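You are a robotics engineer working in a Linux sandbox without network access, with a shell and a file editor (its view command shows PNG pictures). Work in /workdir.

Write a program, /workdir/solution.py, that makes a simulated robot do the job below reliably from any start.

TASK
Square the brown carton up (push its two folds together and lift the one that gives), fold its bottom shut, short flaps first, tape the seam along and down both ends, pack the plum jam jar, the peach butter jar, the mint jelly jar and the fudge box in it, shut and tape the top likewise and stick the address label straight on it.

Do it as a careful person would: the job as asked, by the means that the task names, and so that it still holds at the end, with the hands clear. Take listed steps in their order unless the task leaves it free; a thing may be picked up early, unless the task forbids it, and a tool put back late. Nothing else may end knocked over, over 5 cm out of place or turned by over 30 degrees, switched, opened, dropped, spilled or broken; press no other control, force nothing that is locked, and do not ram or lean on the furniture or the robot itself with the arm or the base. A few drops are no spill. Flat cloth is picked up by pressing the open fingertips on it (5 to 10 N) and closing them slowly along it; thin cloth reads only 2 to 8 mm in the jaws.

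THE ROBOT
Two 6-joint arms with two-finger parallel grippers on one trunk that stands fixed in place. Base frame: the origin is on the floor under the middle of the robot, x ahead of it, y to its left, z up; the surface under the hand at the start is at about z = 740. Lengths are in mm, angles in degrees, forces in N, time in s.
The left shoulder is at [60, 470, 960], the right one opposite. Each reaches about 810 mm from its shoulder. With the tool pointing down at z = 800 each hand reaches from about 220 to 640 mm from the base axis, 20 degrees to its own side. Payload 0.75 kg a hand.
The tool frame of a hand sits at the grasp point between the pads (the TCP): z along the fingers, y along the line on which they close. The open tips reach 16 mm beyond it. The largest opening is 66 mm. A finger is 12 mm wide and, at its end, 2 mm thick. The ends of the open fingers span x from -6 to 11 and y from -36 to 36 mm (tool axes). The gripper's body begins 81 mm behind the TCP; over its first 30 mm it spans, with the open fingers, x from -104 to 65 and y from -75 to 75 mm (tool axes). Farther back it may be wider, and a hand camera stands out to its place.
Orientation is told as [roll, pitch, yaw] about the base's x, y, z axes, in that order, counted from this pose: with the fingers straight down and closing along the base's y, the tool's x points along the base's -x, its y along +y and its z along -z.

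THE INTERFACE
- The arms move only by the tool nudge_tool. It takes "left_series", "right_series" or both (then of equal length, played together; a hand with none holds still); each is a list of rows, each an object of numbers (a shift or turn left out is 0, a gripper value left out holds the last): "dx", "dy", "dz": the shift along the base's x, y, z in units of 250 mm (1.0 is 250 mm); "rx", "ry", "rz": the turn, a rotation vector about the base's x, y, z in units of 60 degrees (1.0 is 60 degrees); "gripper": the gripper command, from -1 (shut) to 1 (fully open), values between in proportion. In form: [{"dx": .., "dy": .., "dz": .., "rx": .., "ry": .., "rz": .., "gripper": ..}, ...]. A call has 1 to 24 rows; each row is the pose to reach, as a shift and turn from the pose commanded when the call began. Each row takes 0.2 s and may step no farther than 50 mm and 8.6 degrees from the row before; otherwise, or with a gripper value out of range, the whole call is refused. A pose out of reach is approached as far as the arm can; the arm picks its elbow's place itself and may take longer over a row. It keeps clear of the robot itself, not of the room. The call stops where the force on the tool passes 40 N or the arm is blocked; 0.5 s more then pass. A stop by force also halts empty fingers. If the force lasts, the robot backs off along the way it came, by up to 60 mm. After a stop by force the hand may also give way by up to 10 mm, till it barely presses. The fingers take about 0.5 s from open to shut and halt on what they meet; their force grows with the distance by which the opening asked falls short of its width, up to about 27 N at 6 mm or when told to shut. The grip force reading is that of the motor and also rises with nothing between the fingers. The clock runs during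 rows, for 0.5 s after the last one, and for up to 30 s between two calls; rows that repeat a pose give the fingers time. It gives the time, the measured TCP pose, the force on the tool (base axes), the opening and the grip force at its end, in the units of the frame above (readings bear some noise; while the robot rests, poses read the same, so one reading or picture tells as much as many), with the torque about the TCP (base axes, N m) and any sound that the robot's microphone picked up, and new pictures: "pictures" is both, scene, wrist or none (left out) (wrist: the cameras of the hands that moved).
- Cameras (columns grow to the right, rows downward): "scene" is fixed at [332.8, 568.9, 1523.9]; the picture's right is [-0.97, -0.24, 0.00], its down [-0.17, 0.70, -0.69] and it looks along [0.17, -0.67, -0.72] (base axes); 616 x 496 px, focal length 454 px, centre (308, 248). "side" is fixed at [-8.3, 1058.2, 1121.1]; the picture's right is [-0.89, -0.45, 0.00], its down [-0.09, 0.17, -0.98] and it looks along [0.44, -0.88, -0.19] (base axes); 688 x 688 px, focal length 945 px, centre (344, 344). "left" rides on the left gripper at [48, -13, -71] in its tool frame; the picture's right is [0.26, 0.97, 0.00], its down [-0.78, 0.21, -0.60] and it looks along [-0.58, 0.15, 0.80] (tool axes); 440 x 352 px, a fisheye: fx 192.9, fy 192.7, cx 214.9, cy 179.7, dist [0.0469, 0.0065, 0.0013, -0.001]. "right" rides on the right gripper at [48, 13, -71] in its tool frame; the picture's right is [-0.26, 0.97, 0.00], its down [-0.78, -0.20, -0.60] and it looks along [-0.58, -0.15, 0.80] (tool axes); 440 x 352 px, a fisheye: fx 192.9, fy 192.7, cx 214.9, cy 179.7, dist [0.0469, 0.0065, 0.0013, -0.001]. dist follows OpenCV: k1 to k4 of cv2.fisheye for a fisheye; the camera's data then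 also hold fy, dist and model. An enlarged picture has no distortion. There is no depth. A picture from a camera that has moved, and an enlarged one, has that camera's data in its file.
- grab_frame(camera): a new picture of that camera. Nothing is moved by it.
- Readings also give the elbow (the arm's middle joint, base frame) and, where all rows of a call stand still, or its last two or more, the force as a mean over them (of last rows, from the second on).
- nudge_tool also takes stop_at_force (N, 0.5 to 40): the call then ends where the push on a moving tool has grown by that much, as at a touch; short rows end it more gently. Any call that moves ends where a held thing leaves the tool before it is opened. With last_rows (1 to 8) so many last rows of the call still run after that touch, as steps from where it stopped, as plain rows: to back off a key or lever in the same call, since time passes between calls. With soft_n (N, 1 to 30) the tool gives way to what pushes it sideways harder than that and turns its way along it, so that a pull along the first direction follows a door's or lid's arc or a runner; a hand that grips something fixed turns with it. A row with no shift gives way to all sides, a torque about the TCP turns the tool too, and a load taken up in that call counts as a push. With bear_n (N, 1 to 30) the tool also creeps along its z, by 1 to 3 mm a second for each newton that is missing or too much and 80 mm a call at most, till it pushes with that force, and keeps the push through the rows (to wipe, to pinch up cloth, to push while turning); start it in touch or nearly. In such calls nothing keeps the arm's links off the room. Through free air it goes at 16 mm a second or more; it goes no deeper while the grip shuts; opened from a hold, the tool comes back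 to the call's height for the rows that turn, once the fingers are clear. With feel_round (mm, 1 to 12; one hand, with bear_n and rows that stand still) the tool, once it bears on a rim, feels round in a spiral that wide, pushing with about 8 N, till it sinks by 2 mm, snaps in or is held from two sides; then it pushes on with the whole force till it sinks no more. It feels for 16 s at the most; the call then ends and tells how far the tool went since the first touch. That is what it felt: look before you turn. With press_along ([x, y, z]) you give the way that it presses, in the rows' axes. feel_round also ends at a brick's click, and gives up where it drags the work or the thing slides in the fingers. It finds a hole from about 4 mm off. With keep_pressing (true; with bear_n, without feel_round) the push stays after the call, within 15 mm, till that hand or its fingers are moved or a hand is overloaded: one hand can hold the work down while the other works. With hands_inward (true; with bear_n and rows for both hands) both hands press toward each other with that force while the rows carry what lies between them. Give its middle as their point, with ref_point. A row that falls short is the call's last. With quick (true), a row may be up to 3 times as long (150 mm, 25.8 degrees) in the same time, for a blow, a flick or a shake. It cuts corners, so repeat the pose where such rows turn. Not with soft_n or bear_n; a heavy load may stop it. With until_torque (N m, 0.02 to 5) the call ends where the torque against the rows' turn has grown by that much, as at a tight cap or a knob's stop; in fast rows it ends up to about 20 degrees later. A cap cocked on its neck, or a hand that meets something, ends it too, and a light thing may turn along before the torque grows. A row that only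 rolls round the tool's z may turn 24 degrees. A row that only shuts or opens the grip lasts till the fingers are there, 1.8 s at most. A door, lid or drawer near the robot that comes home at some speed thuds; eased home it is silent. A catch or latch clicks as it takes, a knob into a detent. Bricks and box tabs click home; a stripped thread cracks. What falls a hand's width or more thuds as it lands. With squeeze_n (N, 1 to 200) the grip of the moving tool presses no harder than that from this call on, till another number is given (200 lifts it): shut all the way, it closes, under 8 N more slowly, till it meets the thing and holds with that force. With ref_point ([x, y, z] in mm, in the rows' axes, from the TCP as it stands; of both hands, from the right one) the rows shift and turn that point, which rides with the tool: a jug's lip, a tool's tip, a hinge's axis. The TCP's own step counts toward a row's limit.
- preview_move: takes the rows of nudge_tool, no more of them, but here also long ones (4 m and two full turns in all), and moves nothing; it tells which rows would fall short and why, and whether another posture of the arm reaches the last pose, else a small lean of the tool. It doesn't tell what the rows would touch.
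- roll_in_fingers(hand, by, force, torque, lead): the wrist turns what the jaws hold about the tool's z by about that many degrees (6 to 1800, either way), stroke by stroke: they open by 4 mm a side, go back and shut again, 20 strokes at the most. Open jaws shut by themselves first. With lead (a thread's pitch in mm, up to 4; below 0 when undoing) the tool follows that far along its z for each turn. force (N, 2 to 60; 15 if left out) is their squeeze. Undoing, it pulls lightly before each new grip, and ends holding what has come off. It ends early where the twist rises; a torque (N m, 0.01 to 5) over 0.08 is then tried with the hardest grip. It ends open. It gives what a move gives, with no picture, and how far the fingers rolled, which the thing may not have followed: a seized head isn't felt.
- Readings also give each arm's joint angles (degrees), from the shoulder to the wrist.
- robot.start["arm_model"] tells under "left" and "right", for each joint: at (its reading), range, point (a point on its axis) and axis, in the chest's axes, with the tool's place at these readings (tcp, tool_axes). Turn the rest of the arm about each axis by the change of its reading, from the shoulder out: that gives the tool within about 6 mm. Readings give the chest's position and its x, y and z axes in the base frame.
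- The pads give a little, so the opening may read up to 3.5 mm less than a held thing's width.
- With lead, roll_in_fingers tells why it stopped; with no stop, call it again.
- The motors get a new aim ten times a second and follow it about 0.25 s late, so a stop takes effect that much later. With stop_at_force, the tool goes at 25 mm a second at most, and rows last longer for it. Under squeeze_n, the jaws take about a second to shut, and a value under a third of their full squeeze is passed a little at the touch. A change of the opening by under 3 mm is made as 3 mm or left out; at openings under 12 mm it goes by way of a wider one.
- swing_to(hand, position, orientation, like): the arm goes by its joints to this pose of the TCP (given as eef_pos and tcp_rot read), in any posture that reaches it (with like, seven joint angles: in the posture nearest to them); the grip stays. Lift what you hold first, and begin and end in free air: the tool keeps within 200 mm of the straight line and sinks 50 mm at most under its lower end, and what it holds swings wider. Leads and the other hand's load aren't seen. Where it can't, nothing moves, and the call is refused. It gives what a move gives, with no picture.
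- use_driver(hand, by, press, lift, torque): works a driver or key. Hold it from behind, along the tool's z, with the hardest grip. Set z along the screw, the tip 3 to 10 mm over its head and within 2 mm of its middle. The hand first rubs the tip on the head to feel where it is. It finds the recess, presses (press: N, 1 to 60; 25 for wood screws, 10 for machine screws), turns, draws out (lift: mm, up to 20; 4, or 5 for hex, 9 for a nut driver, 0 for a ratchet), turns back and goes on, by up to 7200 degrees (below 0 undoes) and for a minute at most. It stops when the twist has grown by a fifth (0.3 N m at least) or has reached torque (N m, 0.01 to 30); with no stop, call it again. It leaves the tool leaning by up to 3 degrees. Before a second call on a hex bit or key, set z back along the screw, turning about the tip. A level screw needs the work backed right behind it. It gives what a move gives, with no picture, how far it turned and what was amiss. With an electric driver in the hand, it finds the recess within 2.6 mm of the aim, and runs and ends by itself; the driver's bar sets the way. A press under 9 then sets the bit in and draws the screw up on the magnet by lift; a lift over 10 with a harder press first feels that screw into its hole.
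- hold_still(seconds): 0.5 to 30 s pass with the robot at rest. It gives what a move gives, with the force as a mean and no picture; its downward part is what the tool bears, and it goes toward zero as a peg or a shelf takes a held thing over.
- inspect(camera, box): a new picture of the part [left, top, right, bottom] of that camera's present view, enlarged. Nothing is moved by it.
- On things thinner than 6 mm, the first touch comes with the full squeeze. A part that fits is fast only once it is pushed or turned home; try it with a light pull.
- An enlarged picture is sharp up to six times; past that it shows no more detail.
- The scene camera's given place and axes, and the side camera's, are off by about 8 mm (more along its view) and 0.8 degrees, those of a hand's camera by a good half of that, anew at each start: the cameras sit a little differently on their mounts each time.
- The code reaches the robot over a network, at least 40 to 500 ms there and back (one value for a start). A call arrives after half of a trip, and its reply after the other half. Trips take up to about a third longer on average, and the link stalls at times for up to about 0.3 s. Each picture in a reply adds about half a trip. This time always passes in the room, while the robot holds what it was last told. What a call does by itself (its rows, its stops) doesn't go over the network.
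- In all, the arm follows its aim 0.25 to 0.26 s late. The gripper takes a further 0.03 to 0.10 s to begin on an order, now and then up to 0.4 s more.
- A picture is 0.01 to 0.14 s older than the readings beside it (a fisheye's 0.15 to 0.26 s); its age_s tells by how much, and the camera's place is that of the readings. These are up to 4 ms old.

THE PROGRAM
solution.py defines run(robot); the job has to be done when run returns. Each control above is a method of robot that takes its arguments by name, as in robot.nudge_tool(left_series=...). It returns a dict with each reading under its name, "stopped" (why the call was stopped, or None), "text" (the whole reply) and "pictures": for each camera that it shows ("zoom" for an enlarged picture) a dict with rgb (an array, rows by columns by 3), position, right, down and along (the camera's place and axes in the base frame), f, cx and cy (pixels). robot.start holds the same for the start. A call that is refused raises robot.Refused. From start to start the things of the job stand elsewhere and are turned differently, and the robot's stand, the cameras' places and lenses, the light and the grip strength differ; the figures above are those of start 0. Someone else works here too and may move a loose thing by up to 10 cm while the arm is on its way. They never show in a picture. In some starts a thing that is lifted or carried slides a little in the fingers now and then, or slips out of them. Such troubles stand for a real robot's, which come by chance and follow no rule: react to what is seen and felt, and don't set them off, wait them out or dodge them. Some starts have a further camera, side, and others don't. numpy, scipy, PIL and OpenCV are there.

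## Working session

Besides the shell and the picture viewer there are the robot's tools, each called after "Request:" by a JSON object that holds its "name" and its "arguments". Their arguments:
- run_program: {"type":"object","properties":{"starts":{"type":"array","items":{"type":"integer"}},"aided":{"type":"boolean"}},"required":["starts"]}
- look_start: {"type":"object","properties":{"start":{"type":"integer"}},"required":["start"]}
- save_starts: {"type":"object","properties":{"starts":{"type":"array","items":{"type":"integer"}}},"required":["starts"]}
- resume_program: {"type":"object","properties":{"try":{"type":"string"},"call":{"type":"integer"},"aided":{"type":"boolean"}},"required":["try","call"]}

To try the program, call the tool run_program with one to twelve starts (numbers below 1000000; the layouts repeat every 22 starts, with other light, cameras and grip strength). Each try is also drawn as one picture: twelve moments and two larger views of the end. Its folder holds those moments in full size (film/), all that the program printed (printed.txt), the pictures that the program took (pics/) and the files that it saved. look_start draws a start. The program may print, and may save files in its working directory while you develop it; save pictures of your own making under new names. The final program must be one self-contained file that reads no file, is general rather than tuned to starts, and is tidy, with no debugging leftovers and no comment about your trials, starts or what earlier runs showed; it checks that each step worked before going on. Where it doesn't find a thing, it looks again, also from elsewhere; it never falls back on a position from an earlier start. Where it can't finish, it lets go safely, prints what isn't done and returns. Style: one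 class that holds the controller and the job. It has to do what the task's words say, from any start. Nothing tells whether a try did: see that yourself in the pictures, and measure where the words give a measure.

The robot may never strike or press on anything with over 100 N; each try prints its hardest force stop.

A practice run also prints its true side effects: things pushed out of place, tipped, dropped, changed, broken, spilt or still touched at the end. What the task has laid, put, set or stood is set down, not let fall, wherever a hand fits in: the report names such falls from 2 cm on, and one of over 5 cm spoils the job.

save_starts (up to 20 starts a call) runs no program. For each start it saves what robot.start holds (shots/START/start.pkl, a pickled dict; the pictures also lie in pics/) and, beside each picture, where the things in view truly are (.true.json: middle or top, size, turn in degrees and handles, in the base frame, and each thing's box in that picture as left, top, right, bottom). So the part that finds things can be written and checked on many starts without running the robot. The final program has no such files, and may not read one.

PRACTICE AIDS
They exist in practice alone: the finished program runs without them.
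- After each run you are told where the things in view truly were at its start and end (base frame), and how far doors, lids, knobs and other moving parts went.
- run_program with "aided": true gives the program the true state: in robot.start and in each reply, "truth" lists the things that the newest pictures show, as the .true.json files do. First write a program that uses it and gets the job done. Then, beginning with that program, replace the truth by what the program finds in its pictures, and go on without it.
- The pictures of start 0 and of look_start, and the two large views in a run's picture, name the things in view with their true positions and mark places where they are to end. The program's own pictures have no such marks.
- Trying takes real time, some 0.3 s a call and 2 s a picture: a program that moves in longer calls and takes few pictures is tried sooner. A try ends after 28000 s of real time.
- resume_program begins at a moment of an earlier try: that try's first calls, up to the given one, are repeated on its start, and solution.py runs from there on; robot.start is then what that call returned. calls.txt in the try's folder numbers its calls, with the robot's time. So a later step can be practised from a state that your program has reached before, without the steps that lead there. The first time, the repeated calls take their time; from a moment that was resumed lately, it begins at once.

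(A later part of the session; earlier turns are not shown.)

```bash
cd /workdir && cat src/q_rescue.py src/x_job.py
```

```text
    # ------------------------------------------------------------------ fetching what has fallen

    def take_hold(self, name, side, pose, before):
        """Comes down to a pose by way of the one before it, and shuts the fingers."""
        self.swing(side, within_reach(side, (before[0] + Z * 120, before[1])))
        self.go(side, within_reach(side, before) + (48 if name == GUN else 66,), speed=80)
        self.settle(side)
        self.go(side, pose, speed=50)
        self.grip(side, 0, squeeze_n=200)

    def rescue_jar(self, name, rest):
        """Takes a jar that has fallen over, or into the carton, and stands it up at a free spot.

        One that the hand can't take from the lid's end is first laid down with its lid nearer.
        """
        def poses(centre, axes, pitch, roll):
            rot = axes @ hand(0, pitch, roll)
            point = centre + axes[:, 2] * 12 - rot[:, 2] * 8
            return (point, rot), (point - 45 * rot[:, 2], rot)

        def best(side, options):
            return min(((self.strain(name, side, way), way) for way in options), key=lambda way: way[0])

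        (centre, yaw), (turn, height), ways = self.things[name], RESTS[name][rest], []
        centre = vec(*centre[:2], TABLE + height + BOTTOM * self.inside(centre))
        for side in SIGN:
            spot = self.free_spot(name, side)
            inward = bearing(SHOULDER[side] - spot)
            for hold in itertools.product((-40, -20, 0, 24, 32, 40, 50, 62, 76, 90), (0, 180)):
                upright = hold[0] > 0
                cost, take = best(side, [poses(centre, rz(yaw) @ turn @ rz(a), *hold)
                                         for a in range(0, 360, 15)])
                more, put = best(side, [poses(spot + Z * 33, rz(a), *hold) for a in range(0, 360, 15)]
                                 if upright else
                                 [poses(spot + Z * 26, rz(inward + a) @ ry(90) @ rz(over), *hold)
                                  for a in range(-90, 91, 30) for over in (0, 180)])
                ways.append((cost + more + 50 * (not upright), side, spot, take, put[0]))
        cost, side, spot, take, (point, rot) = min(ways, key=lambda way: way[0])
        if cost == math.inf:
            raise Unfinished(f'the {name} fell out of reach')
        self.trace('! rescue', side, round(cost), take[0][1][:, 2], rot[:, 2], spot)
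        self.take_hold(name, side, *take)
        expect(self.holds(side, name), f'the {name} was not gripped')
        self.payload[side], self.held, self.way_back = .2, (name, side), [take[0]]
        self.carry(self.shifted(side, Z * 200), speed=80)
        self.turn_to(side, within_reach(side, (point + Z * 200, rot)))
        self.way_back = [(point, rot)]
        self.put(name, spot, 0)
        self.carry((point + Z * 15, rot), speed=80)
        self.set_down(point - Z, 66)
        self.go(side, (point - 45 * rot[:, 2], rot), speed=60)
        self.rise(side)

    def laying_down(self, roll, angle):
        """The hand on the end of the handle, with the gun's nose at its place and its end raised."""
        centre, yaw = self.gun_place
        c, s = cos_sin(angle)
        point = vec(*centre[:2], TABLE) + rz(yaw) @ vec(153 - 292 * c, -GUN_CENTRE[1], 292 * s + 29 * c)
        return point, hand(yaw, 84 - angle / 2, roll)

    def fetch_gun(self, rest):
        """Takes the fallen gun by its handle and draws it nearer, lays it over or carries it back."""
        (centre, yaw), (turn, height), ways = self.things[GUN], RESTS[GUN][rest], []
        centre, axes = vec(*centre[:2], TABLE + height), rz(yaw) @ turn
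        along = axes[:, 0]
        level = rz(yaw) @ ry(-math.degrees(math.asin(along[2])))
        for u, lean, pitch, roll in itertools.product(
                (-45, -15, 12 if rest else 45), range(-60, 61, 10), range(40, 141, 10), (0, 180)):
            rot = level @ rx(lean) @ hand(0, pitch, roll)
            point = centre + axes @ (X * u - GUN_CENTRE) - rot[:, 2] * (4 + abs(lean) / 15)
            poses = (point, rot), (point - 45 * rot[:, 2], rot)
            local = (hand_outline('right', poses[0], 48) - centre) @ axes
            room = block_distance(np.c_[local[:, :2], TABLE + 29 + abs(local[:, 2])], BLOCKS[GUN], 0 * X, 0)
            cost = (self.strain(GUN, 'right', poses, 48, 0) + 4 * max(0, 6 - room)
                    + (abs(lean) + abs(pitch - 90)) / 4)
            ways.append((cost + 100, poses, self.drag_gun))
            if rest == 'standing':
                for k in (1, -1):
                    end = (vec(*point[:2], TABLE + 34) + np.cross(along, Z) * 30 * k,
                           from_rotvec(along * 50 * k) @ rot)
                    ways.append((cost + self.strain(GUN, 'right', [end], 30), poses, self.go, 'right', end))
            elif u == -45 and abs(lean) < 15:
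                end = 180 * (rot[:, 1] @ axes[:, 1] < 0)
                if all(joint_room(self.postures('right', self.laying_down(end, a))[0]) > 3 for a in (0, 80)):
                    ways.append((cost, poses, self.carry_gun_back, along, end))
        cost, poses, action, *arguments = min(ways, key=lambda way: way[0])
        if cost == math.inf:
            raise Unfinished('the tape gun fell out of reach')
        self.trace('! fetch', round(cost), poses[0][0], poses[0][1][:, 2] * 10, action.__name__)
        self.take_hold(GUN, 'right', *poses)
        self.trace('took')
        expect(12 < self.opening('right') < 40, 'the tape gun was not gripped')
        action(*arguments)
        self.trace('done')
        self.let_go('right', 56)
        self.shift('right', -70 * self.goal('right')[1][:, 2], speed=80)
        self.rise('right', 950)

    @staticmethod
    def drawn_in(point, distance):
        """The point, brought to within this distance of the right shoulder as seen from above."""
        out = (point - SHOULDER['right']) * (1, 1, 0)
        return point - unit(out) * max(0, np.linalg.norm(out) - distance)

    def drag_gun(self):
        """Draws the gun nearer over the table, past the other things."""
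        (centre, yaw), point = self.things[GUN], self.goal('right')[0]
        way = self.drawn_in(point, 540) - point
        outline = rectangle(140, 50, 20) @ rz(yaw).T + (*centre[:2], TABLE)
        way = max((rz(a) @ way for a in (0, 20, -20, 40, -40)),
                  key=lambda way: min(15, *[self.clearance(outline + way * t, [GUN]) for t in (.5, 1)]))
        self.shift('right', way + Z * 3, speed=50)
        self.put(GUN, centre + way, yaw)

    def carry_gun_back(self, along, roll):
        """Lifts the gun by the end of its handle till it hangs, and lays it down nose first."""
        point, rot = self.goal('right')
        upright = rz(bearing(rot[:, 1]) - 90) @ DOWN
        self.payload['right'] = .45
        for angle in (20, 45, 70):
            c, s = cos_sin(angle)
            raised = self.drawn_in(point + along * 280 * (1 - c) + Z * 280 * s, 700 - 3 * angle)
            self.go('right', within_reach('right', (raised, upright)), speed=80)
            self.trace('raised', angle)
        above = vec(*self.drawn_in(self.gun_place[0], 430)[:2], 1120)
        self.go('right', (vec(*self.drawn_in(raised, 450)[:2], 1120), upright), (above, upright), speed=80)
        self.trace('hanging')
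        self.turn_to('right', (above, hand(self.gun_place[1], 90, roll)))
        point, rot = self.laying_down(roll, 80)
        self.go('right', (point + Z * 60, rot), speed=80)
        self.settle('right', within=4)
        self.trace('over')
        self.go('right', *[self.laying_down(roll, a) for a in range(80, -1, -10)], speed=60)
        self.put(GUN, *self.gun_place)

    def retrieve(self):
        """Finds the thing that has left the fingers, and sets it where it can be taken as usual."""
        name, side = self.lost
        for _ in range(7):
            rest = self.search(name, side, 240 if name == GUN else 170)
            centre, yaw = self.things[name]
            if name == FUDGE and self.inside(centre):
                self.packed[name] = side
            if name in JARS and (rest or self.inside(centre)):
                self.rescue_jar(name, rest)
            elif name == GUN and (rest or abs(wrap(yaw - self.gun_place[1])) > 20
                                  or math.dist(centre[:2], self.gun_place[0][:2]) > 50):
                self.fetch_gun(rest)
            else:
                self.lost = None
                return
        raise Unfinished(f'the {name} could not be fetched')

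    # ------------------------------------------------------------------ the job

    def recover(self):
        """After a mishap: puts back what is held, notes what is lost, and takes both hands clear."""
        name, side = self.held or (None, 'right')
        self.back_off(SIDE[-SIGN[side]])
        with contextlib.suppress(Mishap):
            if name in ITEMS and self.holds(side, name):
                self.put_item_back()
            elif name and self.holds(side, name):
                self.rise(side, self.things[CARTON][0][2] + 280)
                self.go(side, self.roller_at(0, 120, 45), speed=80)
                self.put_gun_back()
        if self.held:
            self.lost, self.held = self.held, None
            if self.holds(side, name):
                with contextlib.suppress(Mishap):
                    self.lower(side, TABLE + 25, options={'stop_at_force': 15})
            self.put(name, self.tips(side), 0)
        self.back_off(side)

    def achieve(self, step, *arguments):
        """Repeats a step, which looks before it acts, until it finds its work done."""
        trouble = 'it did not work out'
        for self.tries in range(7):
            try:
                if self.lost:
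                    self.retrieve()
                if step(*arguments):
                    return
            except (Mishap, self.robot.Refused) as mishap:
                trouble = str(mishap)
                self.trace('! MISHAP', mishap)
                self.recover()
        raise Unfinished(trouble)

    def steps(self):
        return [('find the things', self.survey),
                ('clear the middle of the table', self.clear_lane),
                ('square the carton up', self.square_up),
                ('stand it bottom up', self.stand_up),
                ('fold the short bottom flaps', self.fold_short_flaps),
                ('shut and tape the bottom', self.seal, 'inverted', self.shut_bottom),
                ('tip the carton on its end', self.tip_over, 'inverted', 'lying'),
                ('turn it upright', self.tip_over, 'lying', 'upright'),
                *[(f'pack the {name}', self.pack, name) for name in ITEMS],
                ('shut and tape the top', self.seal, 'upright', self.shut_top),
                ('stick the label on', self.stick_label)]

    def do_job(self):
        steps = self.steps()
        try:
            while steps:
                self.achieve(*steps[0][1:])
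                del steps[0]
            print('The carton is packed, taped and labelled.')
        except Unfinished as trouble:
            self.recover()
            print(f'Stopped, as {trouble}. Not done:', '; '.join(step[0] for step in steps))
```

```bash
cd /workdir && cat src/a_geometry.py src/b_control.py
```

```text
"""Builds a flat carton up, packs it, tapes it shut and labels it.

Lengths are in mm and angles in degrees. A pose is a pair (position, rotation matrix) in the
base frame; a waypoint may add the opening of the jaws as a third item.
"""
import contextlib
import itertools
import math
import re

import cv2
import numpy as np
from scipy.optimize import least_squares, minimize
from scipy.spatial.transform import Rotation


def vec(*values):
    return np.array(values, float)


X, Y, Z = np.eye(3)
DOWN = np.diag([-1., 1., -1.])
SIGN = {'left': 1, 'right': -1}
SIDE = {k: side for side, k in SIGN.items()}
SHOULDER = {'left': vec(60, 470, 960), 'right': vec(60, -470, 960)}
UPPER_ARM, FOREARM, HAND, FINGERTIP = 305.9, 300., 199.7, 16.
FINGER_TAPER = 18
JOINT_LOW = vec(-175, -104, 2, -175, -105, -175)
JOINT_HIGH = vec(175, 70, 178, 175, 126, 175)
# Friction and sag leave each joint within this band round its command, before any load.
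PLAY_LOW = vec(-.12, -.3, -.05, -.2, 0, -.17)
PLAY_HIGH = vec(.15, .75, .75, .2, .3, .15)
TABLE = 740.
PLATFORM = 185, 835  # front edge and top of the robot's own stand


def unit(v):
    v = np.asarray(v, float)
    return v / np.linalg.norm(v, axis=-1, keepdims=True)


def cos_sin(angle):
    return math.cos(math.radians(angle)), math.sin(math.radians(angle))


def bearing(v):
    return math.degrees(math.atan2(v[1], v[0]))


def wrap(angle, period=360):
    return (angle + period / 2) % period - period / 2


def rx(angle):
    c, s = cos_sin(angle)
    return np.array([[1, 0, 0], [0, c, -s], [0, s, c]])


def ry(angle):
    c, s = cos_sin(angle)
    return np.array([[c, 0, s], [0, 1, 0], [-s, 0, c]])


def rz(angle):
    c, s = cos_sin(angle)
    return np.array([[c, -s, 0], [s, c, 0], [0, 0, 1]])


def from_rotvec(v):
    return Rotation.from_rotvec(v, degrees=True).as_matrix()


def to_rotvec(rot):
    return Rotation.from_matrix(rot).as_rotvec(degrees=True)


def blend(a, b, t):
    return a[0] + (b[0] - a[0]) * t, from_rotvec(to_rotvec(b[1] @ a[1].T) * t) @ a[1]


def apart(a, b):
    """Distance and angle between two poses."""
    return np.linalg.norm(a[0] - b[0]), np.linalg.norm(to_rotvec(a[1] @ b[1].T))


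def hand(heading, pitch=90, roll=0):
    """Fingers pointing along `heading`, `pitch` below level, rolled about their own axis.

    Unrolled, the jaws close on a level line and the camera hangs on the near, lower side.
    """
    return rz(heading) @ ry(pitch - 90) @ DOWN @ rz(roll)


def tips_at(point, rot, *opening):
    return (point - rot[:, 2] * FINGERTIP, rot) + opening


def forward(side, q):
    k = -SIGN[side]
    waist = rz(k * q[0])
    elbow = SHOULDER[side] + waist @ ry(q[1] - 78.79) @ X * UPPER_ARM
    forearm = waist @ ry(q[1] + q[2] - 90)
    end = forearm @ rx(k * q[3]) @ ry(q[4]) @ rx(k * q[5])
    rot = np.c_[-end[:, 2], end[:, 1], end[:, 0]]
    return elbow + forearm[:, 0] * FOREARM + rot[:, 2] * HAND, rot


def inverse(side, point, rot):
    """Joint angles for both postures of the wrist; a wrist out of reach is drawn in."""
    k = -SIGN[side]
    wrist = point - rot[:, 2] * HAND - SHOULDER[side]
    d = min(np.linalg.norm(wrist), UPPER_ARM + FOREARM - 1)
    rise = math.degrees(math.atan2(wrist[2], math.hypot(wrist[0], wrist[1])))
    up = math.degrees(math.acos((UPPER_ARM**2 + d * d - FOREARM**2) / (2 * UPPER_ARM * d)))
    down = math.degrees(math.acos((FOREARM**2 + d * d - UPPER_ARM**2) / (2 * FOREARM * d)))
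    arm = [k * bearing(wrist), 78.79 - rise - up, 11.21 + up + down]
    m = (rz(bearing(wrist)) @ ry(down - rise)).T @ np.c_[rot[:, 2], rot[:, 1], -rot[:, 0]]
    bend = math.degrees(math.acos(np.clip(m[0, 0], -1, 1)))
    first, last = bearing((-m[2, 0], m[1, 0])), bearing((m[0, 2], m[0, 1]))
    return [vec(*arm, k * first, bend, k * last),
            vec(*arm, k * wrap(first + 180), -bend, k * wrap(last + 180))]


def joint_room(q):
    return min((q - JOINT_LOW).min(), (JOINT_HIGH - q).min())


def reach(side, point, rot):
    return np.linalg.norm(point - rot[:, 2] * HAND - SHOULDER[side])


def shoulder_load(q, payload):
    """Torque in N m that the arm and a payload in kg put on the shoulder."""
    upper, fore = UPPER_ARM * cos_sin(q[1] - 78.79)[0], FOREARM * cos_sin(q[1] + q[2] - 90)[0]
    tool = (ry(q[1] + q[2] - 90) @ rx(q[3]) @ ry(q[4]))[0, 0]
    return (2.29 * upper + 1.42 * fore + 100 * tool + payload * (upper + fore + HAND * tool)) / 102


def within_reach(side, pose):
    """The pose, with the hand leant toward its shoulder as far as the arm needs."""
    point, rot = pose[:2]
    for _ in range(30):
        if reach(side, point, rot) < 590:
            break
        rot = from_rotvec(2 * unit(np.cross(rot[:, 2], point - SHOULDER[side]))) @ rot
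    return (point, rot) + pose[2:]


def hand_outline(side, pose, opening):
    """Points on fingers, rail, cameras and wrist, for keeping the hand off things."""
    half = [(x * k, opening / 2 + y, z) for k in (1, -1)
            for x, y, z in ((6, 2, 16), (15, 13, -12), (24, 24, -40), (22, 24, -72))]
    half += [(x * k, y, z) for k in (1, -1) for x, y, z in (
        (15, 75, -80), (23, 40, -80), (30, 0, -80), (15, 75, -102), (30, 30, -140), (35, 35, -200))]
    half += [(-100, 21, -92), (-110, 21, -118), (-80, 21, -102), (-50, 21, -112)]
    lens = [(x, y - 13 * SIGN[side], z) for y in (-15, 15) for x, z in ((65, -74), (44, -60))]
    return pose[0] + np.r_[half, np.array(half) * (1, -1, 1), lens] @ pose[1].T


def outside(points, x, y, half_x, half_y, rounding):
    """How far points lie outside a rounded rectangle, seen from above."""
    out = np.abs(points[..., :2] - (x, y)) - (half_x, half_y)
    return np.linalg.norm(np.maximum(out, 0), axis=-1) + np.minimum(out.max(-1), 0) - rounding


def level_grid(centre, half_x, half_y, step):
    x, y = (np.arange(-(half // step), half // step + 1) * step for half in (half_x, half_y))
    return np.stack(np.meshgrid(x, y, [0], indexing='ij'), -1)[:, :, 0] + centre


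def block_distance(points, blocks, centre, yaw):
    """Least distance from points to a thing made of rounded blocks; below 0 inside it."""
    local = (points - (*centre[:2], TABLE)) @ rz(yaw)
    least = math.inf
    for *shape, height in blocks:
        least = min(least, np.maximum(outside(local, *shape), local[:, 2] - height).min())
    return least


def rectangle(half_x, half_y, z=0):
    """Points all round a level rectangle."""
    t = np.linspace(-1, 1, 12, endpoint=False)
    ring = np.r_[np.c_[t, t * 0 + 1], np.c_[t * 0 + 1, -t]]
    return np.c_[np.r_[ring, -ring] * (half_x, half_y), np.full(48, z)]


def cuboid(half_x, half_y, low, high):
    return np.array(list(itertools.product((-half_x, half_x), (-half_y, half_y), (low, high))), float)


def cylinder(x, y, radius, low, high):
    return np.array([vec(x, y, z) + rz(a) @ X * radius for a in range(0, 360, 12) for z in (low, high)])


def carton_panels(shape, x, y, yaw, skew=0, *bends):
    """The carton as panels of four corners each, with its walls `skew` off square.

    The bends are those of the upper flaps: the long left and right, the short near and far one.
    """
    if shape == 'flat':
        panels = cuboid(121, HALF_FLAT, 2, 9)[np.array([(0, 2, 4, 6), (1, 3, 5, 7)])]
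    elif shape == 'tube':
        c, s = cos_sin(90 - skew)
        ring = [(102, 1), (102 - 149 * c, 2 + 149 * s), (-102 - 149 * c, 2 + 149 * s), (-102, 1)]
        panels = [[(end, *corner) for end in (-121, 121) for corner in pair]
                  for pair in zip(ring, ring[1:] + ring[:1])]
    elif shape == 'lying':
        panels = cuboid(86, 76, 0, 206)[np.array(
            [(0, 1, 2, 3), (0, 1, 4, 5), (2, 3, 6, 7), (1, 3, 5, 7), (0, 2, 4, 6)])]
    else:
        panels = []
        for turn, bend in zip((0, 180, 90, 270), bends):
            hinge, half, top = (HALF_LENGTH, 76, -4) if turn % 180 else (HALF_WIDTH, 103, 0)
            top += RIMS[shape] - TABLE
            c, s = cos_sin(bend)
            wall = [(end, hinge + 1.5, z) for z in (0, top) for end in (-half, half)]
            flap = [(end, hinge - r * s + c, top + r * c + s)
                    for r in (0, 73) for end in (3 - half, half - 3)]
            panels += list([wall, flap] @ rz(turn).T)
        panels = panels @ np.array([X, Y + X * cos_sin(skew)[1], Z])
    return panels @ rz(yaw).T + (x, y, TABLE)


def on_flap(hinge, angle, radius, out=0):
    """Distance from the carton's middle, and height, of a point on the outer face of a flap."""
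    c, s = cos_sin(angle)
    return hinge - radius * s + (2 + out) * c, radius * c + (2 + out) * s


CARTON, GUN, FEEDER, FUDGE = 'brown carton', 'tape gun', 'label feeder', 'fudge box'
LABEL, STUCK = 'address label', 'label on the carton'
TAPES = {'inverted': 'tape on the bottom', 'upright': 'tape on the top'}
JARS = 'plum jam jar', 'peach butter jar', 'mint jelly jar'
ITEMS = *JARS, FUDGE
# Each thing as rounded blocks: x and y of the middle, half length, half width, rounding, height.
BLOCKS = {'flat': [(0, 0, 122, 174, 0, 12)], 'tube': [(0, -15, 122, 118, 0, 152)],
          'inverted': [(0, 0, 103, 76, 0, 245)], 'lying': [(0, 0, 86, 76, 0, 206)],
          'upright': [(0, 0, 103, 76, 0, 174)],
          GUN: [(36, 8, 0, 0, 54, 58), (-90, -16, 68, 14, 0, 48), (60, -30, 94, 32, 0, 58)],
          FEEDER: [(0, 0, 60, 59, 0, 76)], LABEL: [(0, 0, 38, 57, 0, 76)],
          FUDGE: [(0, 0, 40, 22.5, 0, 40)], **{jar: [(0, 0, 0, 0, 26, 66)] for jar in JARS}}
# For each shape of the carton: the height of its walls' top.
RIMS = {'flat': TABLE, 'tube': TABLE, 'inverted': 911, 'lying': 946, 'upright': 840}
# Tints against the table: warmth (red over blue), redness and brightness, as logarithms.
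BROWN, ORANGE, RED, GOLD = (.45, 0, 0), (.9, 0, -.25), (.85, .8, -.35), (.35, 0, .25)
WHITE, CREAM, SLATE, SHADE = (-.08, 0, .45), (.08, 0, .4), (-.1, 0, -.35), (.45, 0, -.5)
# How each thing looks from above: layers of (height, [rounded rectangle and its tint]).
PATTERNS = {
    CARTON: [(749, [(0, 0, 122, 174, 0, BROWN), (86, 27, 36, 2.5, 0, SHADE),
                    (-86, 27, 36, 2.5, 0, SHADE)])],
    GUN: [(796, [(36, 8, 0, 0, 53, ORANGE), (36, 8, 0, 0, 37, RED)]),
          (779, [(-93, -17, 65, 12, 0, RED)])],
    LABEL: [(815, [(0, 26, 52, 52, 0, SLATE), (0, 0, 38, 57, 0, WHITE), (0, -14, 33, 6.5, 0, RED)])],
    STUCK: [(840, [(0, 0, 38, 57, 0, vec(*WHITE) - BROWN), (0, -14, 33, 6.5, 0, vec(*RED) - BROWN)])],
    **{tape: [(RIMS[shape], [(0, 0, 100, 24, 0, vec(*ORANGE) - BROWN)])] for shape, tape in TAPES.items()},
    FUDGE: [(780, [(0, 0, 40, 22.5, 0, RED), (0, 0, 40, 15.5, 0, CREAM)])],
    **{jar: [(806, [(0, 0, 0, 0, 25, GOLD), (0, 0, 0, 0, 17, WHITE)])] for jar in JARS}}
GLASS = dict(zip(JARS, ((.18, .3, -.95), (.95, .05, -.55), (.08, -.68, -.55))))
# What tells a colour: sums of warmth, redness and brightness with these weights exceed a bound.
SIGNS = {RED: [(0, 1, 0, .45)], ORANGE: [(1, 0, 0, .5), (0, -1, 0, -.45)],
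         BROWN: [(1, 0, 0, .25), (0, -1, 0, -.45)], GOLD: [(1, 0, 0, .17), (-1, 0, 0, -.78), (0, -1, 0, -.15)],
         **dict(zip(GLASS.values(), ([(0, 1.3, -.25, .3)], [(1, 0, 0, .7)], [(-.3, -1, 0, .22)])))}
LIKENESS = {CARTON: .4, GUN: .4, LABEL: .33, STUCK: .45, FUDGE: .5, **dict.fromkeys(JARS, .36)}
WHOLE_TABLE = vec(510, -40, TABLE), (270, 600)
TABLE_GRID = level_grid(WHOLE_TABLE[0], 280, 660, 5)
WIDTHS = {GUN: 23, FUDGE: 44, **{jar: 52 for jar in JARS}}
HALF_LENGTH, HALF_WIDTH, HALF_FLAT, BOTTOM = 101.5, 74.5, 174., 7
PACK_PITCH = 62
SEAM = -25  # the seam's heading at which the right arm bears the gun best
HOLDING = hand(-75, 38, 180)
# The gun's frame: from the handle's middle toward the roller, toward the roll, and across.
GUN_CENTRE, ROLLER = vec(94.3, 17.2, 0), vec(234, -35, 0)
GUN_GRIP = vec(46, 0, -1), hand(180, 84)
# The coloured parts of the things that can fall over; a part without a colour only hides others.
SOLIDS = {GUN: [(RED, cuboid(65, 10, -15, 15)), (ORANGE, cylinder(130, 25, 53, -27, 28)),
                (RED, cylinder(130, 25, 37, 27, 27)), (RED, cylinder(130, 25, 37, -26, -26)),
                (None, vec((55, -25, -28), (55, 25, -28), (150, 30, -28), (240, -25, -28), (235, -48, -28)))],
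          **{jar: [(GLASS[jar], cylinder(0, 0, 26, -33, 21)), (GOLD, cylinder(0, 0, 25, 22, 33)),
                   (None, cylinder(0, 0, 17, 33, 33))] for jar in JARS}}
# How these things can rest: their turn, and the height of their middle.
RESTS = {GUN: {None: (np.eye(3), 29), 'flipped': (rx(180), 26), 'standing': (ry(-20.5) @ rx(-90), 49)},
         **dict.fromkeys(JARS, {None: (np.eye(3), 33), 'lying': (ry(90), 26)})}
# For each shape of the carton: likely skews and bends.
LIKELY = {'flat': [()], 'tube': [(80,), (50,), (15,)], 'lying': [()], **dict.fromkeys(
    ('inverted', 'upright'),
    [(0, 0, 0, 0, 0), (0, 0, 0, 85, 85), (0, 50, 50, 90, 90), (0, 88, 88, 90, 90)])}
# Joint angles from which a hand's camera sees the table, with every joint well exercised.
TOUR = np.array([
    (50, -15, 125, -45, 40, -115), (75, 25, 75, -65, 100, -120), (45, 15, 70, -15, 45, -160),
    (25, -15, 130, 60, 20, -160), (50, -25, 140, -45, 20, -40), (60, -20, 155, -130, 55, -15),
    (60, 25, 65, -30, 90, -15), (35, 0, 80, -10, 80, 35), (55, 35, 35, -15, 100, 50),
    (25, 35, 40, 50, 95, 40), (-5, 20, 60, 30, 110, -20), (-35, -35, 150, 85, 80, 40),
    (-10, -10, 110, 0, 100, 0), (0, -15, 105, 0, 70, 0)], float)


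class Unfinished(Exception):
    """A step could not be done."""


class Mishap(Unfinished):
    """Something went wrong that another try may mend."""


class Slipped(Mishap):
    """A held thing left the fingers."""


def expect(condition, trouble):
    if not condition:
        raise Mishap(trouble)


class CartonPacker:
    """Controls both arms and does the job with them."""

    def __init__(self, robot):
        self.robot = robot
        self.reply, self.sounds = robot.start, []
        # Per arm: 6 joint offsets, 3 shoulder shifts, 3 camera shifts, 3 camera turns.
        self.errors = {side: np.zeros(15) for side in SIGN}
        self.payload = {side: 0. for side in SIGN}
        self.aim, self.play, self.trim = {}, {}, {}
        self.restart_from_readings(*SIGN)
        self.things, self.table = {}, None
        self.table_tint = {side: np.zeros(3) for side in SIGN}
        self.shape, self.skew, self.bends, self.seen_at = 'flat', 0, (), None
        self.floor, self.fold_height, self.views = {1: 0, -1: 0}, 5.3, []
        self.flat_place = self.swept = self.gun_grip = self.held = self.lost = self.taped = None
        self.tries, self.packed, self.way_back = 0, {}, []
        self.gun_home = self.gun_place = None  # where it is to end, and where it lies meanwhile

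    # ------------------------------------------------------------------ arms

    def call(self, control, **arguments):
        self.reply = control(**arguments)
        for line in re.findall('heard: (.*)', self.reply['text']):
            self.sounds += line.split(', ')

    def joints(self, side):
        return np.delete(vec(*self.reply[side + '_joint angles']), 2)

    def true_pose(self, side, q):
        point, rot = forward(side, q + self.errors[side][:6])
        return point + self.errors[side][6:9], rot

    def pose(self, side):
        return self.true_pose(side, self.joints(side))

    def goal(self, side):
        return self.true_pose(side, self.aim[side])

    def opening(self, side):
        return self.reply[side + '_opening']

    def force(self, side):
        return vec(*self.reply[side + '_contact_force'])

    def torque(self, side):
        return vec(*self.reply[side + '_wrist_torque'])

    def postures(self, side, pose):
        error = self.errors[side]
        return [q - error[:6] for q in inverse(side, pose[0] - error[6:9], pose[1])]

    def nearest(self, side, pose, q):
        return min(self.postures(side, pose), key=lambda other: np.abs(other - q).sum())

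    def play_band(self, side, q):
        load = shoulder_load(q, self.payload[side]) * vec(0, 1, 0, 0, 0, 0)
        return PLAY_LOW + .08 * load, PLAY_HIGH + .2 * load

    def command(self, side, q, play):
        return forward(side, np.clip(q - play - self.trim[side], JOINT_LOW + .3, JOINT_HIGH - .3))

    def plan_rows(self, paths, speed, turn):
        """Cuts straight paths into rows of (joints, play, command, opening) for each hand."""
        state = {s: (self.aim[s], self.play[s], self.command(s, self.aim[s], self.play[s]))
                 for s in paths}
        begin = {s: self.goal(s) for s in paths}
        rows = []
        for waypoints in zip(*paths.values()):
            ends = dict(zip(paths, waypoints))
            spans = [apart(ends[s], begin[s]) for s in paths]
            count = math.ceil(max(max(d / speed, a / turn) for d, a in spans) * 5 - .01) or 1
            for i in range(1, count + 1):
                after = {}
                for s in paths:
                    q = self.nearest(s, blend(begin[s], ends[s], i / count), state[s][0])
                    play = np.clip(state[s][1] - 15 * (q - state[s][0]), *self.play_band(s, q))
                    after[s] = q, play, self.command(s, q, play)
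                spans = [apart(after[s][2], state[s][2]) for s in paths]
                parts = math.ceil(max(max(d / 48, a / 8.2) for d, a in spans)) or 1
                for j in range(1, parts + 1):
                    rows.append({s: (*after[s][:2], blend(state[s][2], after[s][2], j / parts),
                                     ends[s][2:]) for s in paths})
                state = after
            begin = ends
        return rows

    def move(self, speed=150., turn=35., hold=0, options=None, **paths):
        """Moves one hand or both through waypoints, and raises Mishap if they can't get there."""
        rows = self.plan_rows(paths, speed, turn)
        rows += rows[-1:] * hold
        for first in range(0, len(rows), 24):
            chunk, series = rows[first:first + 24], {}
            for s in paths:
                origin, axes = self.command(s, self.aim[s], self.play[s])
                series[s + '_series'] = []
                for _, _, (point, rot), opening in (row[s] for row in chunk):
                    values = np.r_[(point - origin) / 250, to_rotvec(rot @ axes.T) / 60,
                                   np.clip(np.divide(opening, 33) - 1, -1, 1)]
                    names = 'dx', 'dy', 'dz', 'rx', 'ry', 'rz', 'gripper'
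                    series[s + '_series'].append(dict(zip(names, values.tolist())))
            self.call(self.robot.nudge_tool, **series, **(options or {}))
            self.check_stop()
            if 'out of reach' in self.reply['text']:
                self.restart_from_readings(*paths)
                return expect(all(apart(self.pose(s), paths[s][-1])[0] < 25 for s in paths),
                              'a pose was out of reach')
            for s in paths:
                self.aim[s], self.play[s] = chunk[-1][s][:2]

    def check_stop(self):
        reason = self.reply['stopped']
        if reason:
            self.restart_from_readings(*SIGN)
            raise (Slipped if 'left the tool' in reason else Mishap)(reason)

    def restart_from_readings(self, *sides):
        """At the start, and after a stop, the robot holds its hands where they stand."""
        for side in sides:
            self.aim[side], self.trim[side] = self.joints(side), np.zeros(6)
            self.play[side] = sum(self.play_band(side, self.aim[side])) / 2

    def go(self, side, *waypoints, **how):
        self.move(**{side: waypoints}, **how)

    def both(self, path, **how):
        """Moves both hands; `path` gives the waypoints for 1 (left) and -1 (right)."""
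        self.move(**{side: path(k) for side, k in SIGN.items()}, **how)

    def shifted(self, side, shift, *opening):
        point, rot = self.goal(side)
        return (point + shift, rot) + opening

    def shift(self, side, shift, *opening, **how):
        self.go(side, self.shifted(side, shift, *opening), **how)

    def grip(self, side, opening, **options):
        self.go(side, self.shifted(side, 0, opening), hold=2, options=options)

    def retrim(self, side, trim):
        self.aim[side] = self.aim[side] + trim - self.trim[side]
        self.trim[side] = trim

    def settle(self, *sides, within=1.5):
        """In free air: takes out what the soft joints have left of a move."""
        goals, trims = {s: self.goal(s) for s in sides}, dict(self.trim)
        misses = dict.fromkeys(sides, math.inf)
        for attempt in range(3):
            before, misses = misses, {s: apart(self.pose(s), goals[s])[0] for s in sides}
            blocked = [s for s in sides if misses[s] > max(5, .85 * before[s])]
            off = blocked or [s for s in sides if misses[s] > within and attempt < 2]
            if not off:
                break
            for s in off:
                self.retrim(s, trims[s] if blocked else self.trim[s] + self.joints(s) - self.aim[s])
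            self.move(**{s: [goals[s]] for s in off})
            if blocked:
                self.trace('! blocked', off)
                break

    def give(self, side):
        """How far a hand stands above its goal: the harder it presses, the farther."""
        return self.pose(side)[0][2] - self.goal(side)[0][2]

    def tips(self, side):
        point, rot = self.pose(side)
        return point + rot[:, 2] * FINGERTIP

    def span(self):
        return np.linalg.norm(self.tips('left') - self.tips('right'))

    def lower(self, side, height, **how):
        """Goes on down until the hand, as measured, is at this height."""
        self.shift(side, Z * (height - self.pose(side)[0][2]), speed=40, **how)

    def swing_joints(self, side, q):
        point, rot = forward(side, q)
        angles = Rotation.from_matrix(rot @ DOWN).as_euler('xyz', degrees=True)
        self.call(self.robot.swing_to, hand=side, position=point.tolist(),
                  orientation=angles.tolist(), like=np.insert(q, 2, 0).tolist())
        self.check_stop()
        self.aim[side] = self.joints(side)
        self.play[side] = np.clip(self.aim[side] - q, *self.play_band(side, q))
        self.trim[side] = self.aim[side] - q - self.play[side]

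    def ease(self, side, q, poses):
        """How far the joints keep from their limits, and the wrist from straight, along a path."""
        least = math.inf
        for a, b in zip(poses, poses[1:]):
            for t in np.linspace(0, 1, 7):
                q = min((q + wrap(other - q) for other in self.postures(side, blend(a, b, t))),
                        key=lambda other: np.abs(other - q).sum())
                least = min(least, joint_room(q), 3 * abs(q[4]))
        return least

    def clearance(self, points, but=()):
        """Least distance from these points to the things on the table."""
        return min((block_distance(points, BLOCKS[self.shape if name == CARTON else name], *place)
                    for name, place in self.things.items() if name not in but), default=math.inf)

    def hand_room(self, side, q):
        return self.clearance(hand_outline(side, self.true_pose(side, q), 66))

    def sweeps_clear(self, side, a, b):
        """Whether the hand keeps off the things on the table while its joints go from a to b."""
        rooms = [self.hand_room(side, a + (b - a) * t) for t in np.linspace(0, 1, 15)]
        return min(rooms) > min(35, rooms[0] - 2, rooms[-1] - 2)

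    def swing(self, side, pose, *then, flipped=False):
        """Goes to a pose through free air, in the posture that suits the poses that follow."""
        end, other = self.postures(side, pose)
        if flipped or then and (self.ease(side, end, (pose, *then))
                                < min(15, self.ease(side, other, (pose, *then)))):
            end = other
        start, away = self.goal(side), vec(0, SIGN[side] * 40, 50)
        for out, back in sorted(itertools.product(range(4), repeat=2), key=sum):
            leave = within_reach(side, (start[0] + away * out, start[1]))
            arrive = within_reach(side, (pose[0] + away * back, pose[1]))
            q = self.nearest(side, arrive, end) if back else end
            if joint_room(q) < -2 and back or not self.sweeps_clear(
                    side, self.nearest(side, leave, self.aim[side]), q):
                continue
            if apart(leave, self.goal(side))[0] > 1:
                self.go(side, leave)
            try:
                self.swing_joints(side, q)
            except self.robot.Refused:
                continue
            if back:
                self.go(side, pose[:2])
            return
        raise Mishap(f'the {side} arm found no free way')

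    def turn_to(self, side, pose):
        """Takes what is held, well above the table, steadily to a pose joint by joint."""
        start, end = self.aim[side], self.postures(side, pose)[0]
        self.go(side, *[self.true_pose(side, start + (end - start) * t) for t in np.linspace(0, 1, 16)[1:]])

    def rise(self, side, height=910):
        self.go(side, within_reach(side, self.shifted(side, Z * max(0, height - self.goal(side)[0][2]))))

    def let_go(self, side, opening):
        self.grip(side, opening, squeeze_n=200)
        self.payload[side] = 0

    def inside(self, point):
        """Whether a point lies in the upright carton, or over it."""
        return self.shape == 'upright' and block_distance(
            vec(*point[:2], TABLE)[None], BLOCKS['upright'], *self.things[CARTON]) < 0

    def back_off(self, side):
        """Opens a hand a little and takes it up and aside; out of the open carton, straight up."""
        with contextlib.suppress(Mishap):
            self.go(side, self.pose(side))
            self.let_go(side, self.opening(side) + 14)
        point, rot = self.goal(side)
        clear = Z * max(25, 950 - point[2]) if self.inside(self.tips(side)) else Z * 25 - rot[:, 2] * 30
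        for shift in (clear, Y * SIGN[side] * 50 + Z * max(50, 1010 - point[2])):
            with contextlib.suppress(Mishap):
                self.go(side, within_reach(side, (point + shift, rot)), speed=80)
```

```bash
cd /workdir && cat exp/dev.py exp/r1.py exp/chaos.py; cat final lg st
```

```text
import pickle, base64, json, time, zlib, traceback
np.set_printoptions(precision=1, suppress=True, linewidth=170)
V=vec; K=tuple(SIGN.items()); TN={GUN:'red tape gun'}
class Tap:
    def __init__(s,r,b): s.r,s.b=r,b
    def __getattr__(s,n):
        f=getattr(s.r,n)
        if n in('start','Refused'): return f
        def g(**k):
            o=f(**k)
            if o.get('pictures'): s.b.note(o)
            return o
        return g
def log(*a):
    with open('log.txt','a') as f: print(' '.join(' '.join(map(str,a)).split()),file=f)
class Dev(CartonPacker):
    SPY=()
    SKIP=('robot','reply','truth','fresh','views','saved')
    def __init__(self, robot):
        if 'left_eef_pos' not in robot.start: robot.start.update(robot.hold_still(seconds=.5))
        self.truth={}; self.fresh={}; self.saved=[]; self.step=''
        super().__init__(Tap(robot,self)); self.note(robot.start)
        if ST: self.__dict__.update(pickle.loads(zlib.decompress(base64.b64decode(ST)))); self.seen_at=None
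    def state(self, tag):
        d={k:v for k,v in self.__dict__.items() if k not in self.SKIP}
        with open('state.txt','a') as f: f.write(json.dumps([tag,self.reply['time'],base64.b64encode(zlib.compress(pickle.dumps(d))).decode()])+'\n')
    def note(self, r):
        t=r.get('truth') or []
        if isinstance(t,dict): t=t['things']
        self.fresh={x['name']:x for x in t}; self.truth.update(self.fresh)
    def look(self,side):
        v=super().look(side); self.saved.append(dict(v,truth=dict(self.fresh),step=self.step,time=self.reply['time'],things=dict(self.things),by=traceback.extract_stack()[-2].name)); return v
    def plan_rows(self, paths, speed, turn):
        for s in paths:
            m=max(reach(s,*w[:2]) for w in paths[s])
            if m>604: log('  ! far',s,round(m))
        rows=super().plan_rows(paths,speed,turn)
        for s in paths:
            q=min((r[s][0] for r in rows),key=joint_room)
            if joint_room(q)<1: log('  ! limit',s,q)
            if min(abs(r[s][0][4]) for r in rows)<8: log('  ! singular',s)
        return rows
    def extra(self):
        x=[l[:110] for l in self.reply['text'].split('\n') if l and not l.startswith(('left_','right_','time','chest')) and 'joints allow' not in l and 'stops so far' not in l and not (l.startswith('heard') and self.payload['right']>.4 and 'thud' not in l)]
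        if x: log('  !',[f.name+':%d'%f.lineno for f in traceback.extract_stack() if f.name not in('go','move','both','shift','grip','extra','swing','swing_joints','run_steps','call','carry','lower','rise','let_go','roll')][-1],x)
    def call(self,*a,**k):
        super().call(*a,**k); self.extra()
    def trace(self, *tag):
        if self.SPY and self.step in self.SPY and not str(tag[0]).startswith(('!','room','floor','dragged')):
            self.zoom('scene',V(*self.things[CARTON][0][:2],830),260); t=self.fresh
            if CARTON in t: c,a=carton_truth(t,self.shape,self.things[CARTON][1]); tag+=('C',c[:2].round(),a,'t%g'%t[CARTON]['tilt'])
            if self.step=='open': tag+=tuple('w%.0f'%(180-x['now'] if 'back' in n else x['now']) for n,x in t.items() if n.endswith('wall'))[:1]
        if str(tag[0]).startswith('! '): return log(*tag)
        log(*tag,*['| %s e%s F%s o%.0f'%(s[0],np.round(self.pose(s)[0]-self.goal(s)[0]).astype(int),np.round(self.force(s)).astype(int),self.opening(s)) for s in SIGN])
    def snap(self, cam): return self.robot.grab_frame(camera=cam)
    def zoom(self, cam, p, half):
        c=self.cams.get(cam)
        if not c: return
        d=np.asarray(p,float)-c['position']; z=d@c['along']
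        u=c['cx']+c['f']*(d@c['right'])/z; v=c['cy']+c['f']*(d@c['down'])/z; h=c['f']*half/z; H,W=2*c['cy'],2*c['cx']; hw=h*W/H
        return self.robot.inspect(camera=cam,box=[int(max(0,u-hw)),int(max(0,v-h)),int(min(W,u+hw)),int(min(H,v+h))])
    def angles(self,t): return ' '.join('%s=%g'%(''.join(w[0] for w in n.split()[2:]),x['now']) for n,x in sorted(t.items()) if 'now' in x)
    def tape_report(b,l):
        W=rz(b.things[CARTON][1]); log(np.round(l).astype(int),'p%.1f'%b.roller_push(),'e',np.round(W.T@(b.pose('right')[0]-b.goal('right')[0])).astype(int),'F%.0f'%b.force('right')[2],''.join(s[0] for s in b.sounds))
    gauge=V(0,0,0)
    def own(b,c): return rz(b.gauge[2])@V(*c)+(*b.gauge[:2],0)
    def find_all(b,views):
        ok=super().find_all(views); t=b.truth; ns=[n for n in ITEMS+(LABEL,) if n in t]
        if len(ns)>2:
            b.gauge=least_squares(lambda x:np.ravel([(rz(x[2])@V(*t[n]['centre'])-b.things[n][0])[:2]+x[:2] for n in ns]),V(0,0,0),loss='cauchy',f_scale=2).x
            log('gauge',b.gauge,*[n[:4]+str(np.round(b.things[n][0]-b.own(t[TN.get(n,n)]['centre']))[:2].astype(int)) for n in ITEMS+(LABEL,GUN) if TN.get(n,n) in t])
        return ok
    def calibrate(b,views):
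        n=super().calibrate(views); log('inliers',n,b.errors['left'][:6],b.errors['right'][:6]); return n
    def still_there(b,n,side):
        ok=super().still_there(n,side); t=b.fresh.get(TN.get(n,n)); b.saved[-1]['name']=n
        if t: log('   err',(b.things[n][0]-b.own(t['centre']))[:2],'' if n in JARS else '%.0f'%wrap(b.things[n][1]-t['yaw']-b.gauge[2],180))
        return ok
    def find_carton(b,*shapes,**k):
        n=len(b.saved); t={}
        try: return super().find_carton(*shapes,**k)
        finally:
            for v in b.saved[n:]: t.update(v['truth']); v['shape']=b.shape; v['shapes']=shapes; v['all']=t; v['fit']=b.things[CARTON],b.bends
            if CARTON in t:
                sh,x=truth_of(b,b.saved[-1]); c=V(*x[:2],RIMS[sh]); a=x[2]
                log('   err',(rz(-a)@(b.things[CARTON][0]-c))[:2],'%.1f'%(b.things[CARTON][1]-a),'true',x[3:].round(),*[m[:4]+str(np.round(rz(-a)@(b.own(t[m]['centre'])-c)).astype(int))+str(t[m]['tilt'] or '') for m in ITEMS+(LABEL,) if m in t and np.linalg.norm(V(*t[m]['centre'])-c)<130])
    TAGS='survey lane open stand short bottom tip1 tip2 plum peach mint fudge top label'.split()
    def run_steps(self,first=None,last=None):
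        if not ST: self.cams={c:{k:v for k,v in p.items() if k!='rgb'} for c,p in self.robot.start['pictures'].items() if c in('scene','side')}
        st=list(zip(self.TAGS,self.steps())); names=self.TAGS
        try:
            for n,f in st[names.index(first or names[0]):names.index(last or names[-1])+1]:
                self.step=n; log('==',n,round(self.reply['time'])); self.achieve(*f[1:]); self.state(n)
            print('through',n,round(self.reply['time'])); log('== THROUGH',round(self.reply['time']))
        except Exception as e:
            print('FAILED in',self.step,repr(e)[:120]); log('FAILED',repr(e)[:150],[f.name+':%d'%f.lineno for f in traceback.extract_tb(e.__traceback__)][1:7]); self.snap('scene'); self.snap('left'); self.snap('right')
        finally:
            for i in range(0,len(self.saved),60): pickle.dump(dict(views=self.saved[i:i+60],errors=self.errors,tint=self.table_tint,gauge=self.gauge),open('views%s.pkl'%(i//60 or ''),'wb'))
    FAR=False
    def seal(b,shape,shut):
        ok=super().seal(shape,shut)
        if ok and b.FAR: b.far_look()
        return ok
    def far_look(b):
        c,yaw=b.things[CARTON]; rot=hand(yaw+135,50); eye=c+rz(yaw)@V(101,0,-30)-hand(yaw+135,41)[:,2]*290
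        with contextlib.suppress(Mishap):
            b.swing('right',within_reach('right',(eye-rot@V(48,0,-71),rot))); b.look('right')
    def recover(self):
        self.snap('scene'); super().recover()
def truth_of(b,v):
    t=v['all']; sh=v['shape']; (c0,a0),_=v['fit']
    if CARTON not in t: return None
    c,a=carton_truth(t,sh,a0); c=Dev.own(b,c); a+=b.gauge[2]
    w=[x['now'] if 'back' not in n else 180-x['now'] for n,x in t.items() if n.endswith('wall')]
    if sh=='tube': return sh,V(*c[:2],a,90-w[0] if w else np.nan)
    if sh in('flat','lying'): return sh,V(*c[:2],a)
    f=rz(-a)@(Dev.own(b,t[CARTON]['centre'])-c); skew=0
    if w:
        skew=(90-w[0])*(-1 if sh=='upright' else 1); c=c-rz(a)@X*f[1]*math.sin(math.radians(skew))
    bends=np.full(4,np.nan)
    for n,x in t.items():
        if n.endswith('bottom flap' if sh=='inverted' else 'top flap'):
            p=rz(-a)@(Dev.own(b,x['centre'])-c)
            bends[(0 if p[1]>0 else 1) if 'front' in n or 'back' in n else (2 if p[0]<0 else 3)]=x['now']
    return sh,np.r_[c[:2],a,skew,bends]
def carton_truth(t,shape,near):
    f=t[CARTON]; c=V(*f['centre']); a=f['yaw']+90
    if shape=='flat': return V(*c[:2],TABLE)+rz(a)@V(0,-72,0),wrap(a)
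    if shape=='tube': return V(*c[:2],TABLE),wrap(a)
    if shape=='lying':
        w=[V(*x['centre']) for n,x in t.items() if n in(CARTON,CARTON+' back wall')]
        if len(w)==2: a=bearing((w[0]-w[1])[:2])+90; a=near+wrap(a-near,180); c=(w[0]+w[1])/2
        else: a=near; c=c+rz(a)@Y*74.5*np.sign((V(400,0,0)-c)@rz(a)@Y)
        c=c+rz(a)@X*36; return V(*c[:2],946),a
    up=shape=='upright'; c=c+rz(a)@X*(-74.5 if up else 74.5)
    return V(*c[:2],840 if up else 911),near+wrap(a-90-near,180)
RG=rz(180)@DOWN
def gun_truth(t,G0):
    t=t.get('red tape gun')
    if not t or 'handles' not in t: return None
    H=V(*t['handles'][0]); d=V(*t['centre'])-H
    def f(x):
        G=Rotation.from_rotvec(x).as_matrix()@G0
        return np.r_[G@V(94.3,17.2,0)-d,(math.degrees(math.acos(G[2,2]))-t['tilt'])*1.5,x*.5]
    r=least_squares(f,V(.01,.01,.01)); return H,Rotation.from_rotvec(r.x).as_matrix()@G0
def chk(tag,s,poses,kg=0,n=6):
    ps=[poses[0][:2]]+[blend(a,b,(i+1)/n) for a,b in zip(poses,poses[1:]) for i in range(n)]; o=[]
    for q in inverse(s,*ps[0]):
        qs=[q]
        for p in ps[1:]: qs.append(min((x+360*np.round((qs[-1]-x)/360) for x in inverse(s,*p)),key=lambda x:np.abs(x-qs[-1]).sum()))
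        o.append('room %d bend %d'%(min(map(joint_room,qs)),min(abs(q[4]) for q in qs)))
    print(tag,s,'reach %d load %.1f'%(max(reach(s,*p) for p in ps),max(shoulder_load(inverse(s,*p)[0],kg) for p in ps)),'| A',o[0],'| B',o[1])
class R(Dev):
    def trace(b,*tag):
        if not str(tag[0]).startswith('!'):
            b.snap('scene'); t=b.fresh.get(TN.get(b.lost[0],b.lost[0])) if b.lost else None
            if t: tag+=('T',b.own(t['centre']).round(),t['yaw'],t['tilt'])
        Dev.trace(b,*tag)
def run(robot):
    global ST
    ST,home,tag=STS[min(STS,key=lambda t:abs(t-robot.start['time']))]; name=[n for n in ITEMS+('gun',) if n.startswith(tag)][0].replace('gun',GUN)
    b=R(robot); b.cams={}; b.step='x'; b.gun_home=b.gun_place=(V(*home,796),6)
    b.lost=name,SIDE[1 if b.things[name][0][1]>0 and name!=GUN else -1]
    try: b.achieve(lambda:True); b.snap('scene'); log('END',home,*[b.truth[TN.get(name,name)][k] for k in('centre','yaw','tilt')])
    except Exception as e: log('FAILED',repr(e),traceback.format_exc()[-600:]); b.snap('scene')
    finally: pickle.dump(dict(views=b.saved,errors=b.errors,tint=b.table_tint,gauge=b.gauge),open('views.pkl','wb'))
import random
class Chaos(Dev):
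    """lets go at random moments of carrying"""
    def __init__(b,robot):
        super().__init__(robot); b.rnd=random.Random(int(sum(robot.start['left_eef_pos'])*10)+SEED)
        jars=b.rnd.sample(list(ITEMS),2)
        b.armed={GUN:b.rnd.uniform(0,1),**{j:b.rnd.uniform(0,1) for j in jars}}; b.gone=0.; b.gunstep=b.rnd.choice(('bottom','bottom','top'))
    def move(b,speed=150.,turn=35.,hold=0,options=None,**paths):
        name,side=b.held or (None,None)
        if name in b.armed and side in paths and not b.lost and (name!=GUN or b.step==b.gunstep) and b.step!='lane':
            total=(1000 if name==GUN else 800)*b.armed[name]+30; at=b.goal(side)
            for i,w in enumerate(paths[side]):
                d=apart(at,w)[0]
                if b.gone+d>total:
                    p=blend(at,w,(total-b.gone)/d); q=blend(at,w,min(1,(total-b.gone+speed*.25)/d)); del b.armed[name]; b.gone=0
                    log('CHAOS',name,p[0].round(),[f.name for f in traceback.extract_stack()][-5:-1])
                    with contextlib.suppress(Mishap): Dev.move(b,speed,turn,2,None,**{side:list(paths[side][:i])+[p,q+(min(66,b.opening(side)+16),)]})
                    b.restart_from_readings(*SIGN); raise Slipped('the held thing left the tool')
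                b.gone+=d; at=w
        elif not b.held: b.gone=0
        Dev.move(b,speed,turn,hold,options,**paths)
    def search(b,name,*a):
        try: return super().search(name,*a)
        finally:
            t=b.truth.get(TN.get(name,name))
            if b.lost and t: log('   true',b.own(t['centre']).round(),t['yaw'],t['tilt'])
    def retrieve(b):
        b.state('lost'+b.lost[0][:4]); b.snap('scene'); super().retrieve(); log('RETRIEVED')
SEED=0
def run(robot): Chaos(robot).run_steps()
#!/usr/bin/env python3
# builds the final solution.py from src (development lines stripped)
import glob,re,ast,sys
s=''.join(open(f).read() for f in sorted(glob.glob('/workdir/src/[a-y]_*.py')))
tree=ast.parse(s); drop=set()
for n in ast.walk(tree):
    if isinstance(n,ast.Expr) and isinstance(n.value,ast.Call) and isinstance(n.value.func,ast.Attribute) and n.value.func.attr in('trace','tape_report'):
        drop|=set(range(n.lineno,n.end_lineno+1))
s=''.join(l for i,l in enumerate(s.splitlines(True),1) if i not in drop)
s=s.rstrip('\n')+'\n\n\ndef run(robot):\n    CartonPacker(robot).do_job()\n'
ast.parse(s); open(sys.argv[1] if sys.argv[1:] else '/workdir/solution.py','w').write(s)
print(len(s.splitlines()),'lines; longest',max(map(len,s.splitlines())))
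#!/bin/bash
# usage: ./lg run start [from-step [width]]
f=/workdir/runs/$(printf %03d $1)_start$2/log.txt
sed -n "/^== ${3:-}/,\$p" $f | grep -v '^File\|^\^\|^~\|^self\.' | sed 's/\[ /[/g; s/brown carton//g' | cut -c1-${4:-170}
#!/usr/bin/env python3
# usage: ./st run  -> one compact line per start
import sys,glob,re
for d in sorted(glob.glob('/workdir/runs/%03d_start*'%int(sys.argv[1])),key=lambda d:int(d.split('start')[1])):
    s=int(d.split('start')[1]); o=[]; step=''
    try: L=open(d+'/log.txt').read().split('\n')
    except FileNotFoundError: print(s,'no log'); continue
    n={}
    for l in L:
        if l.startswith('== '): step=l.split()[1]; t=l.split()[-1]
        elif 'MISHAP' in l: o.append(step+':'+l[9:75])
        elif l.startswith('FAILED'): o.append(step+':'+l[:190])
        elif l.startswith('! blocked'): o.append(step+':blocked')
        elif 'thud' in l: o.append(step+':thud')
        elif 'out of reach' in l: o.append(step+':reach@'+l.split()[1].split(':')[0])
        elif l.startswith(('! taped','! stuck')): o.append(l[2:40] if 'taped' in l or float(l.split()[2])>.4 else '')
        elif l.startswith(('gave','creased','! searched','dragged')): k=l.strip('! ').split()[0]; n[k]=n.get(k,0)+1
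    print(s,'L%d'%(s%22),step,t,' '.join('%s%d'%(k[:2],v) for k,v in n.items()),'|','; '.join(x for x in o if x))
```

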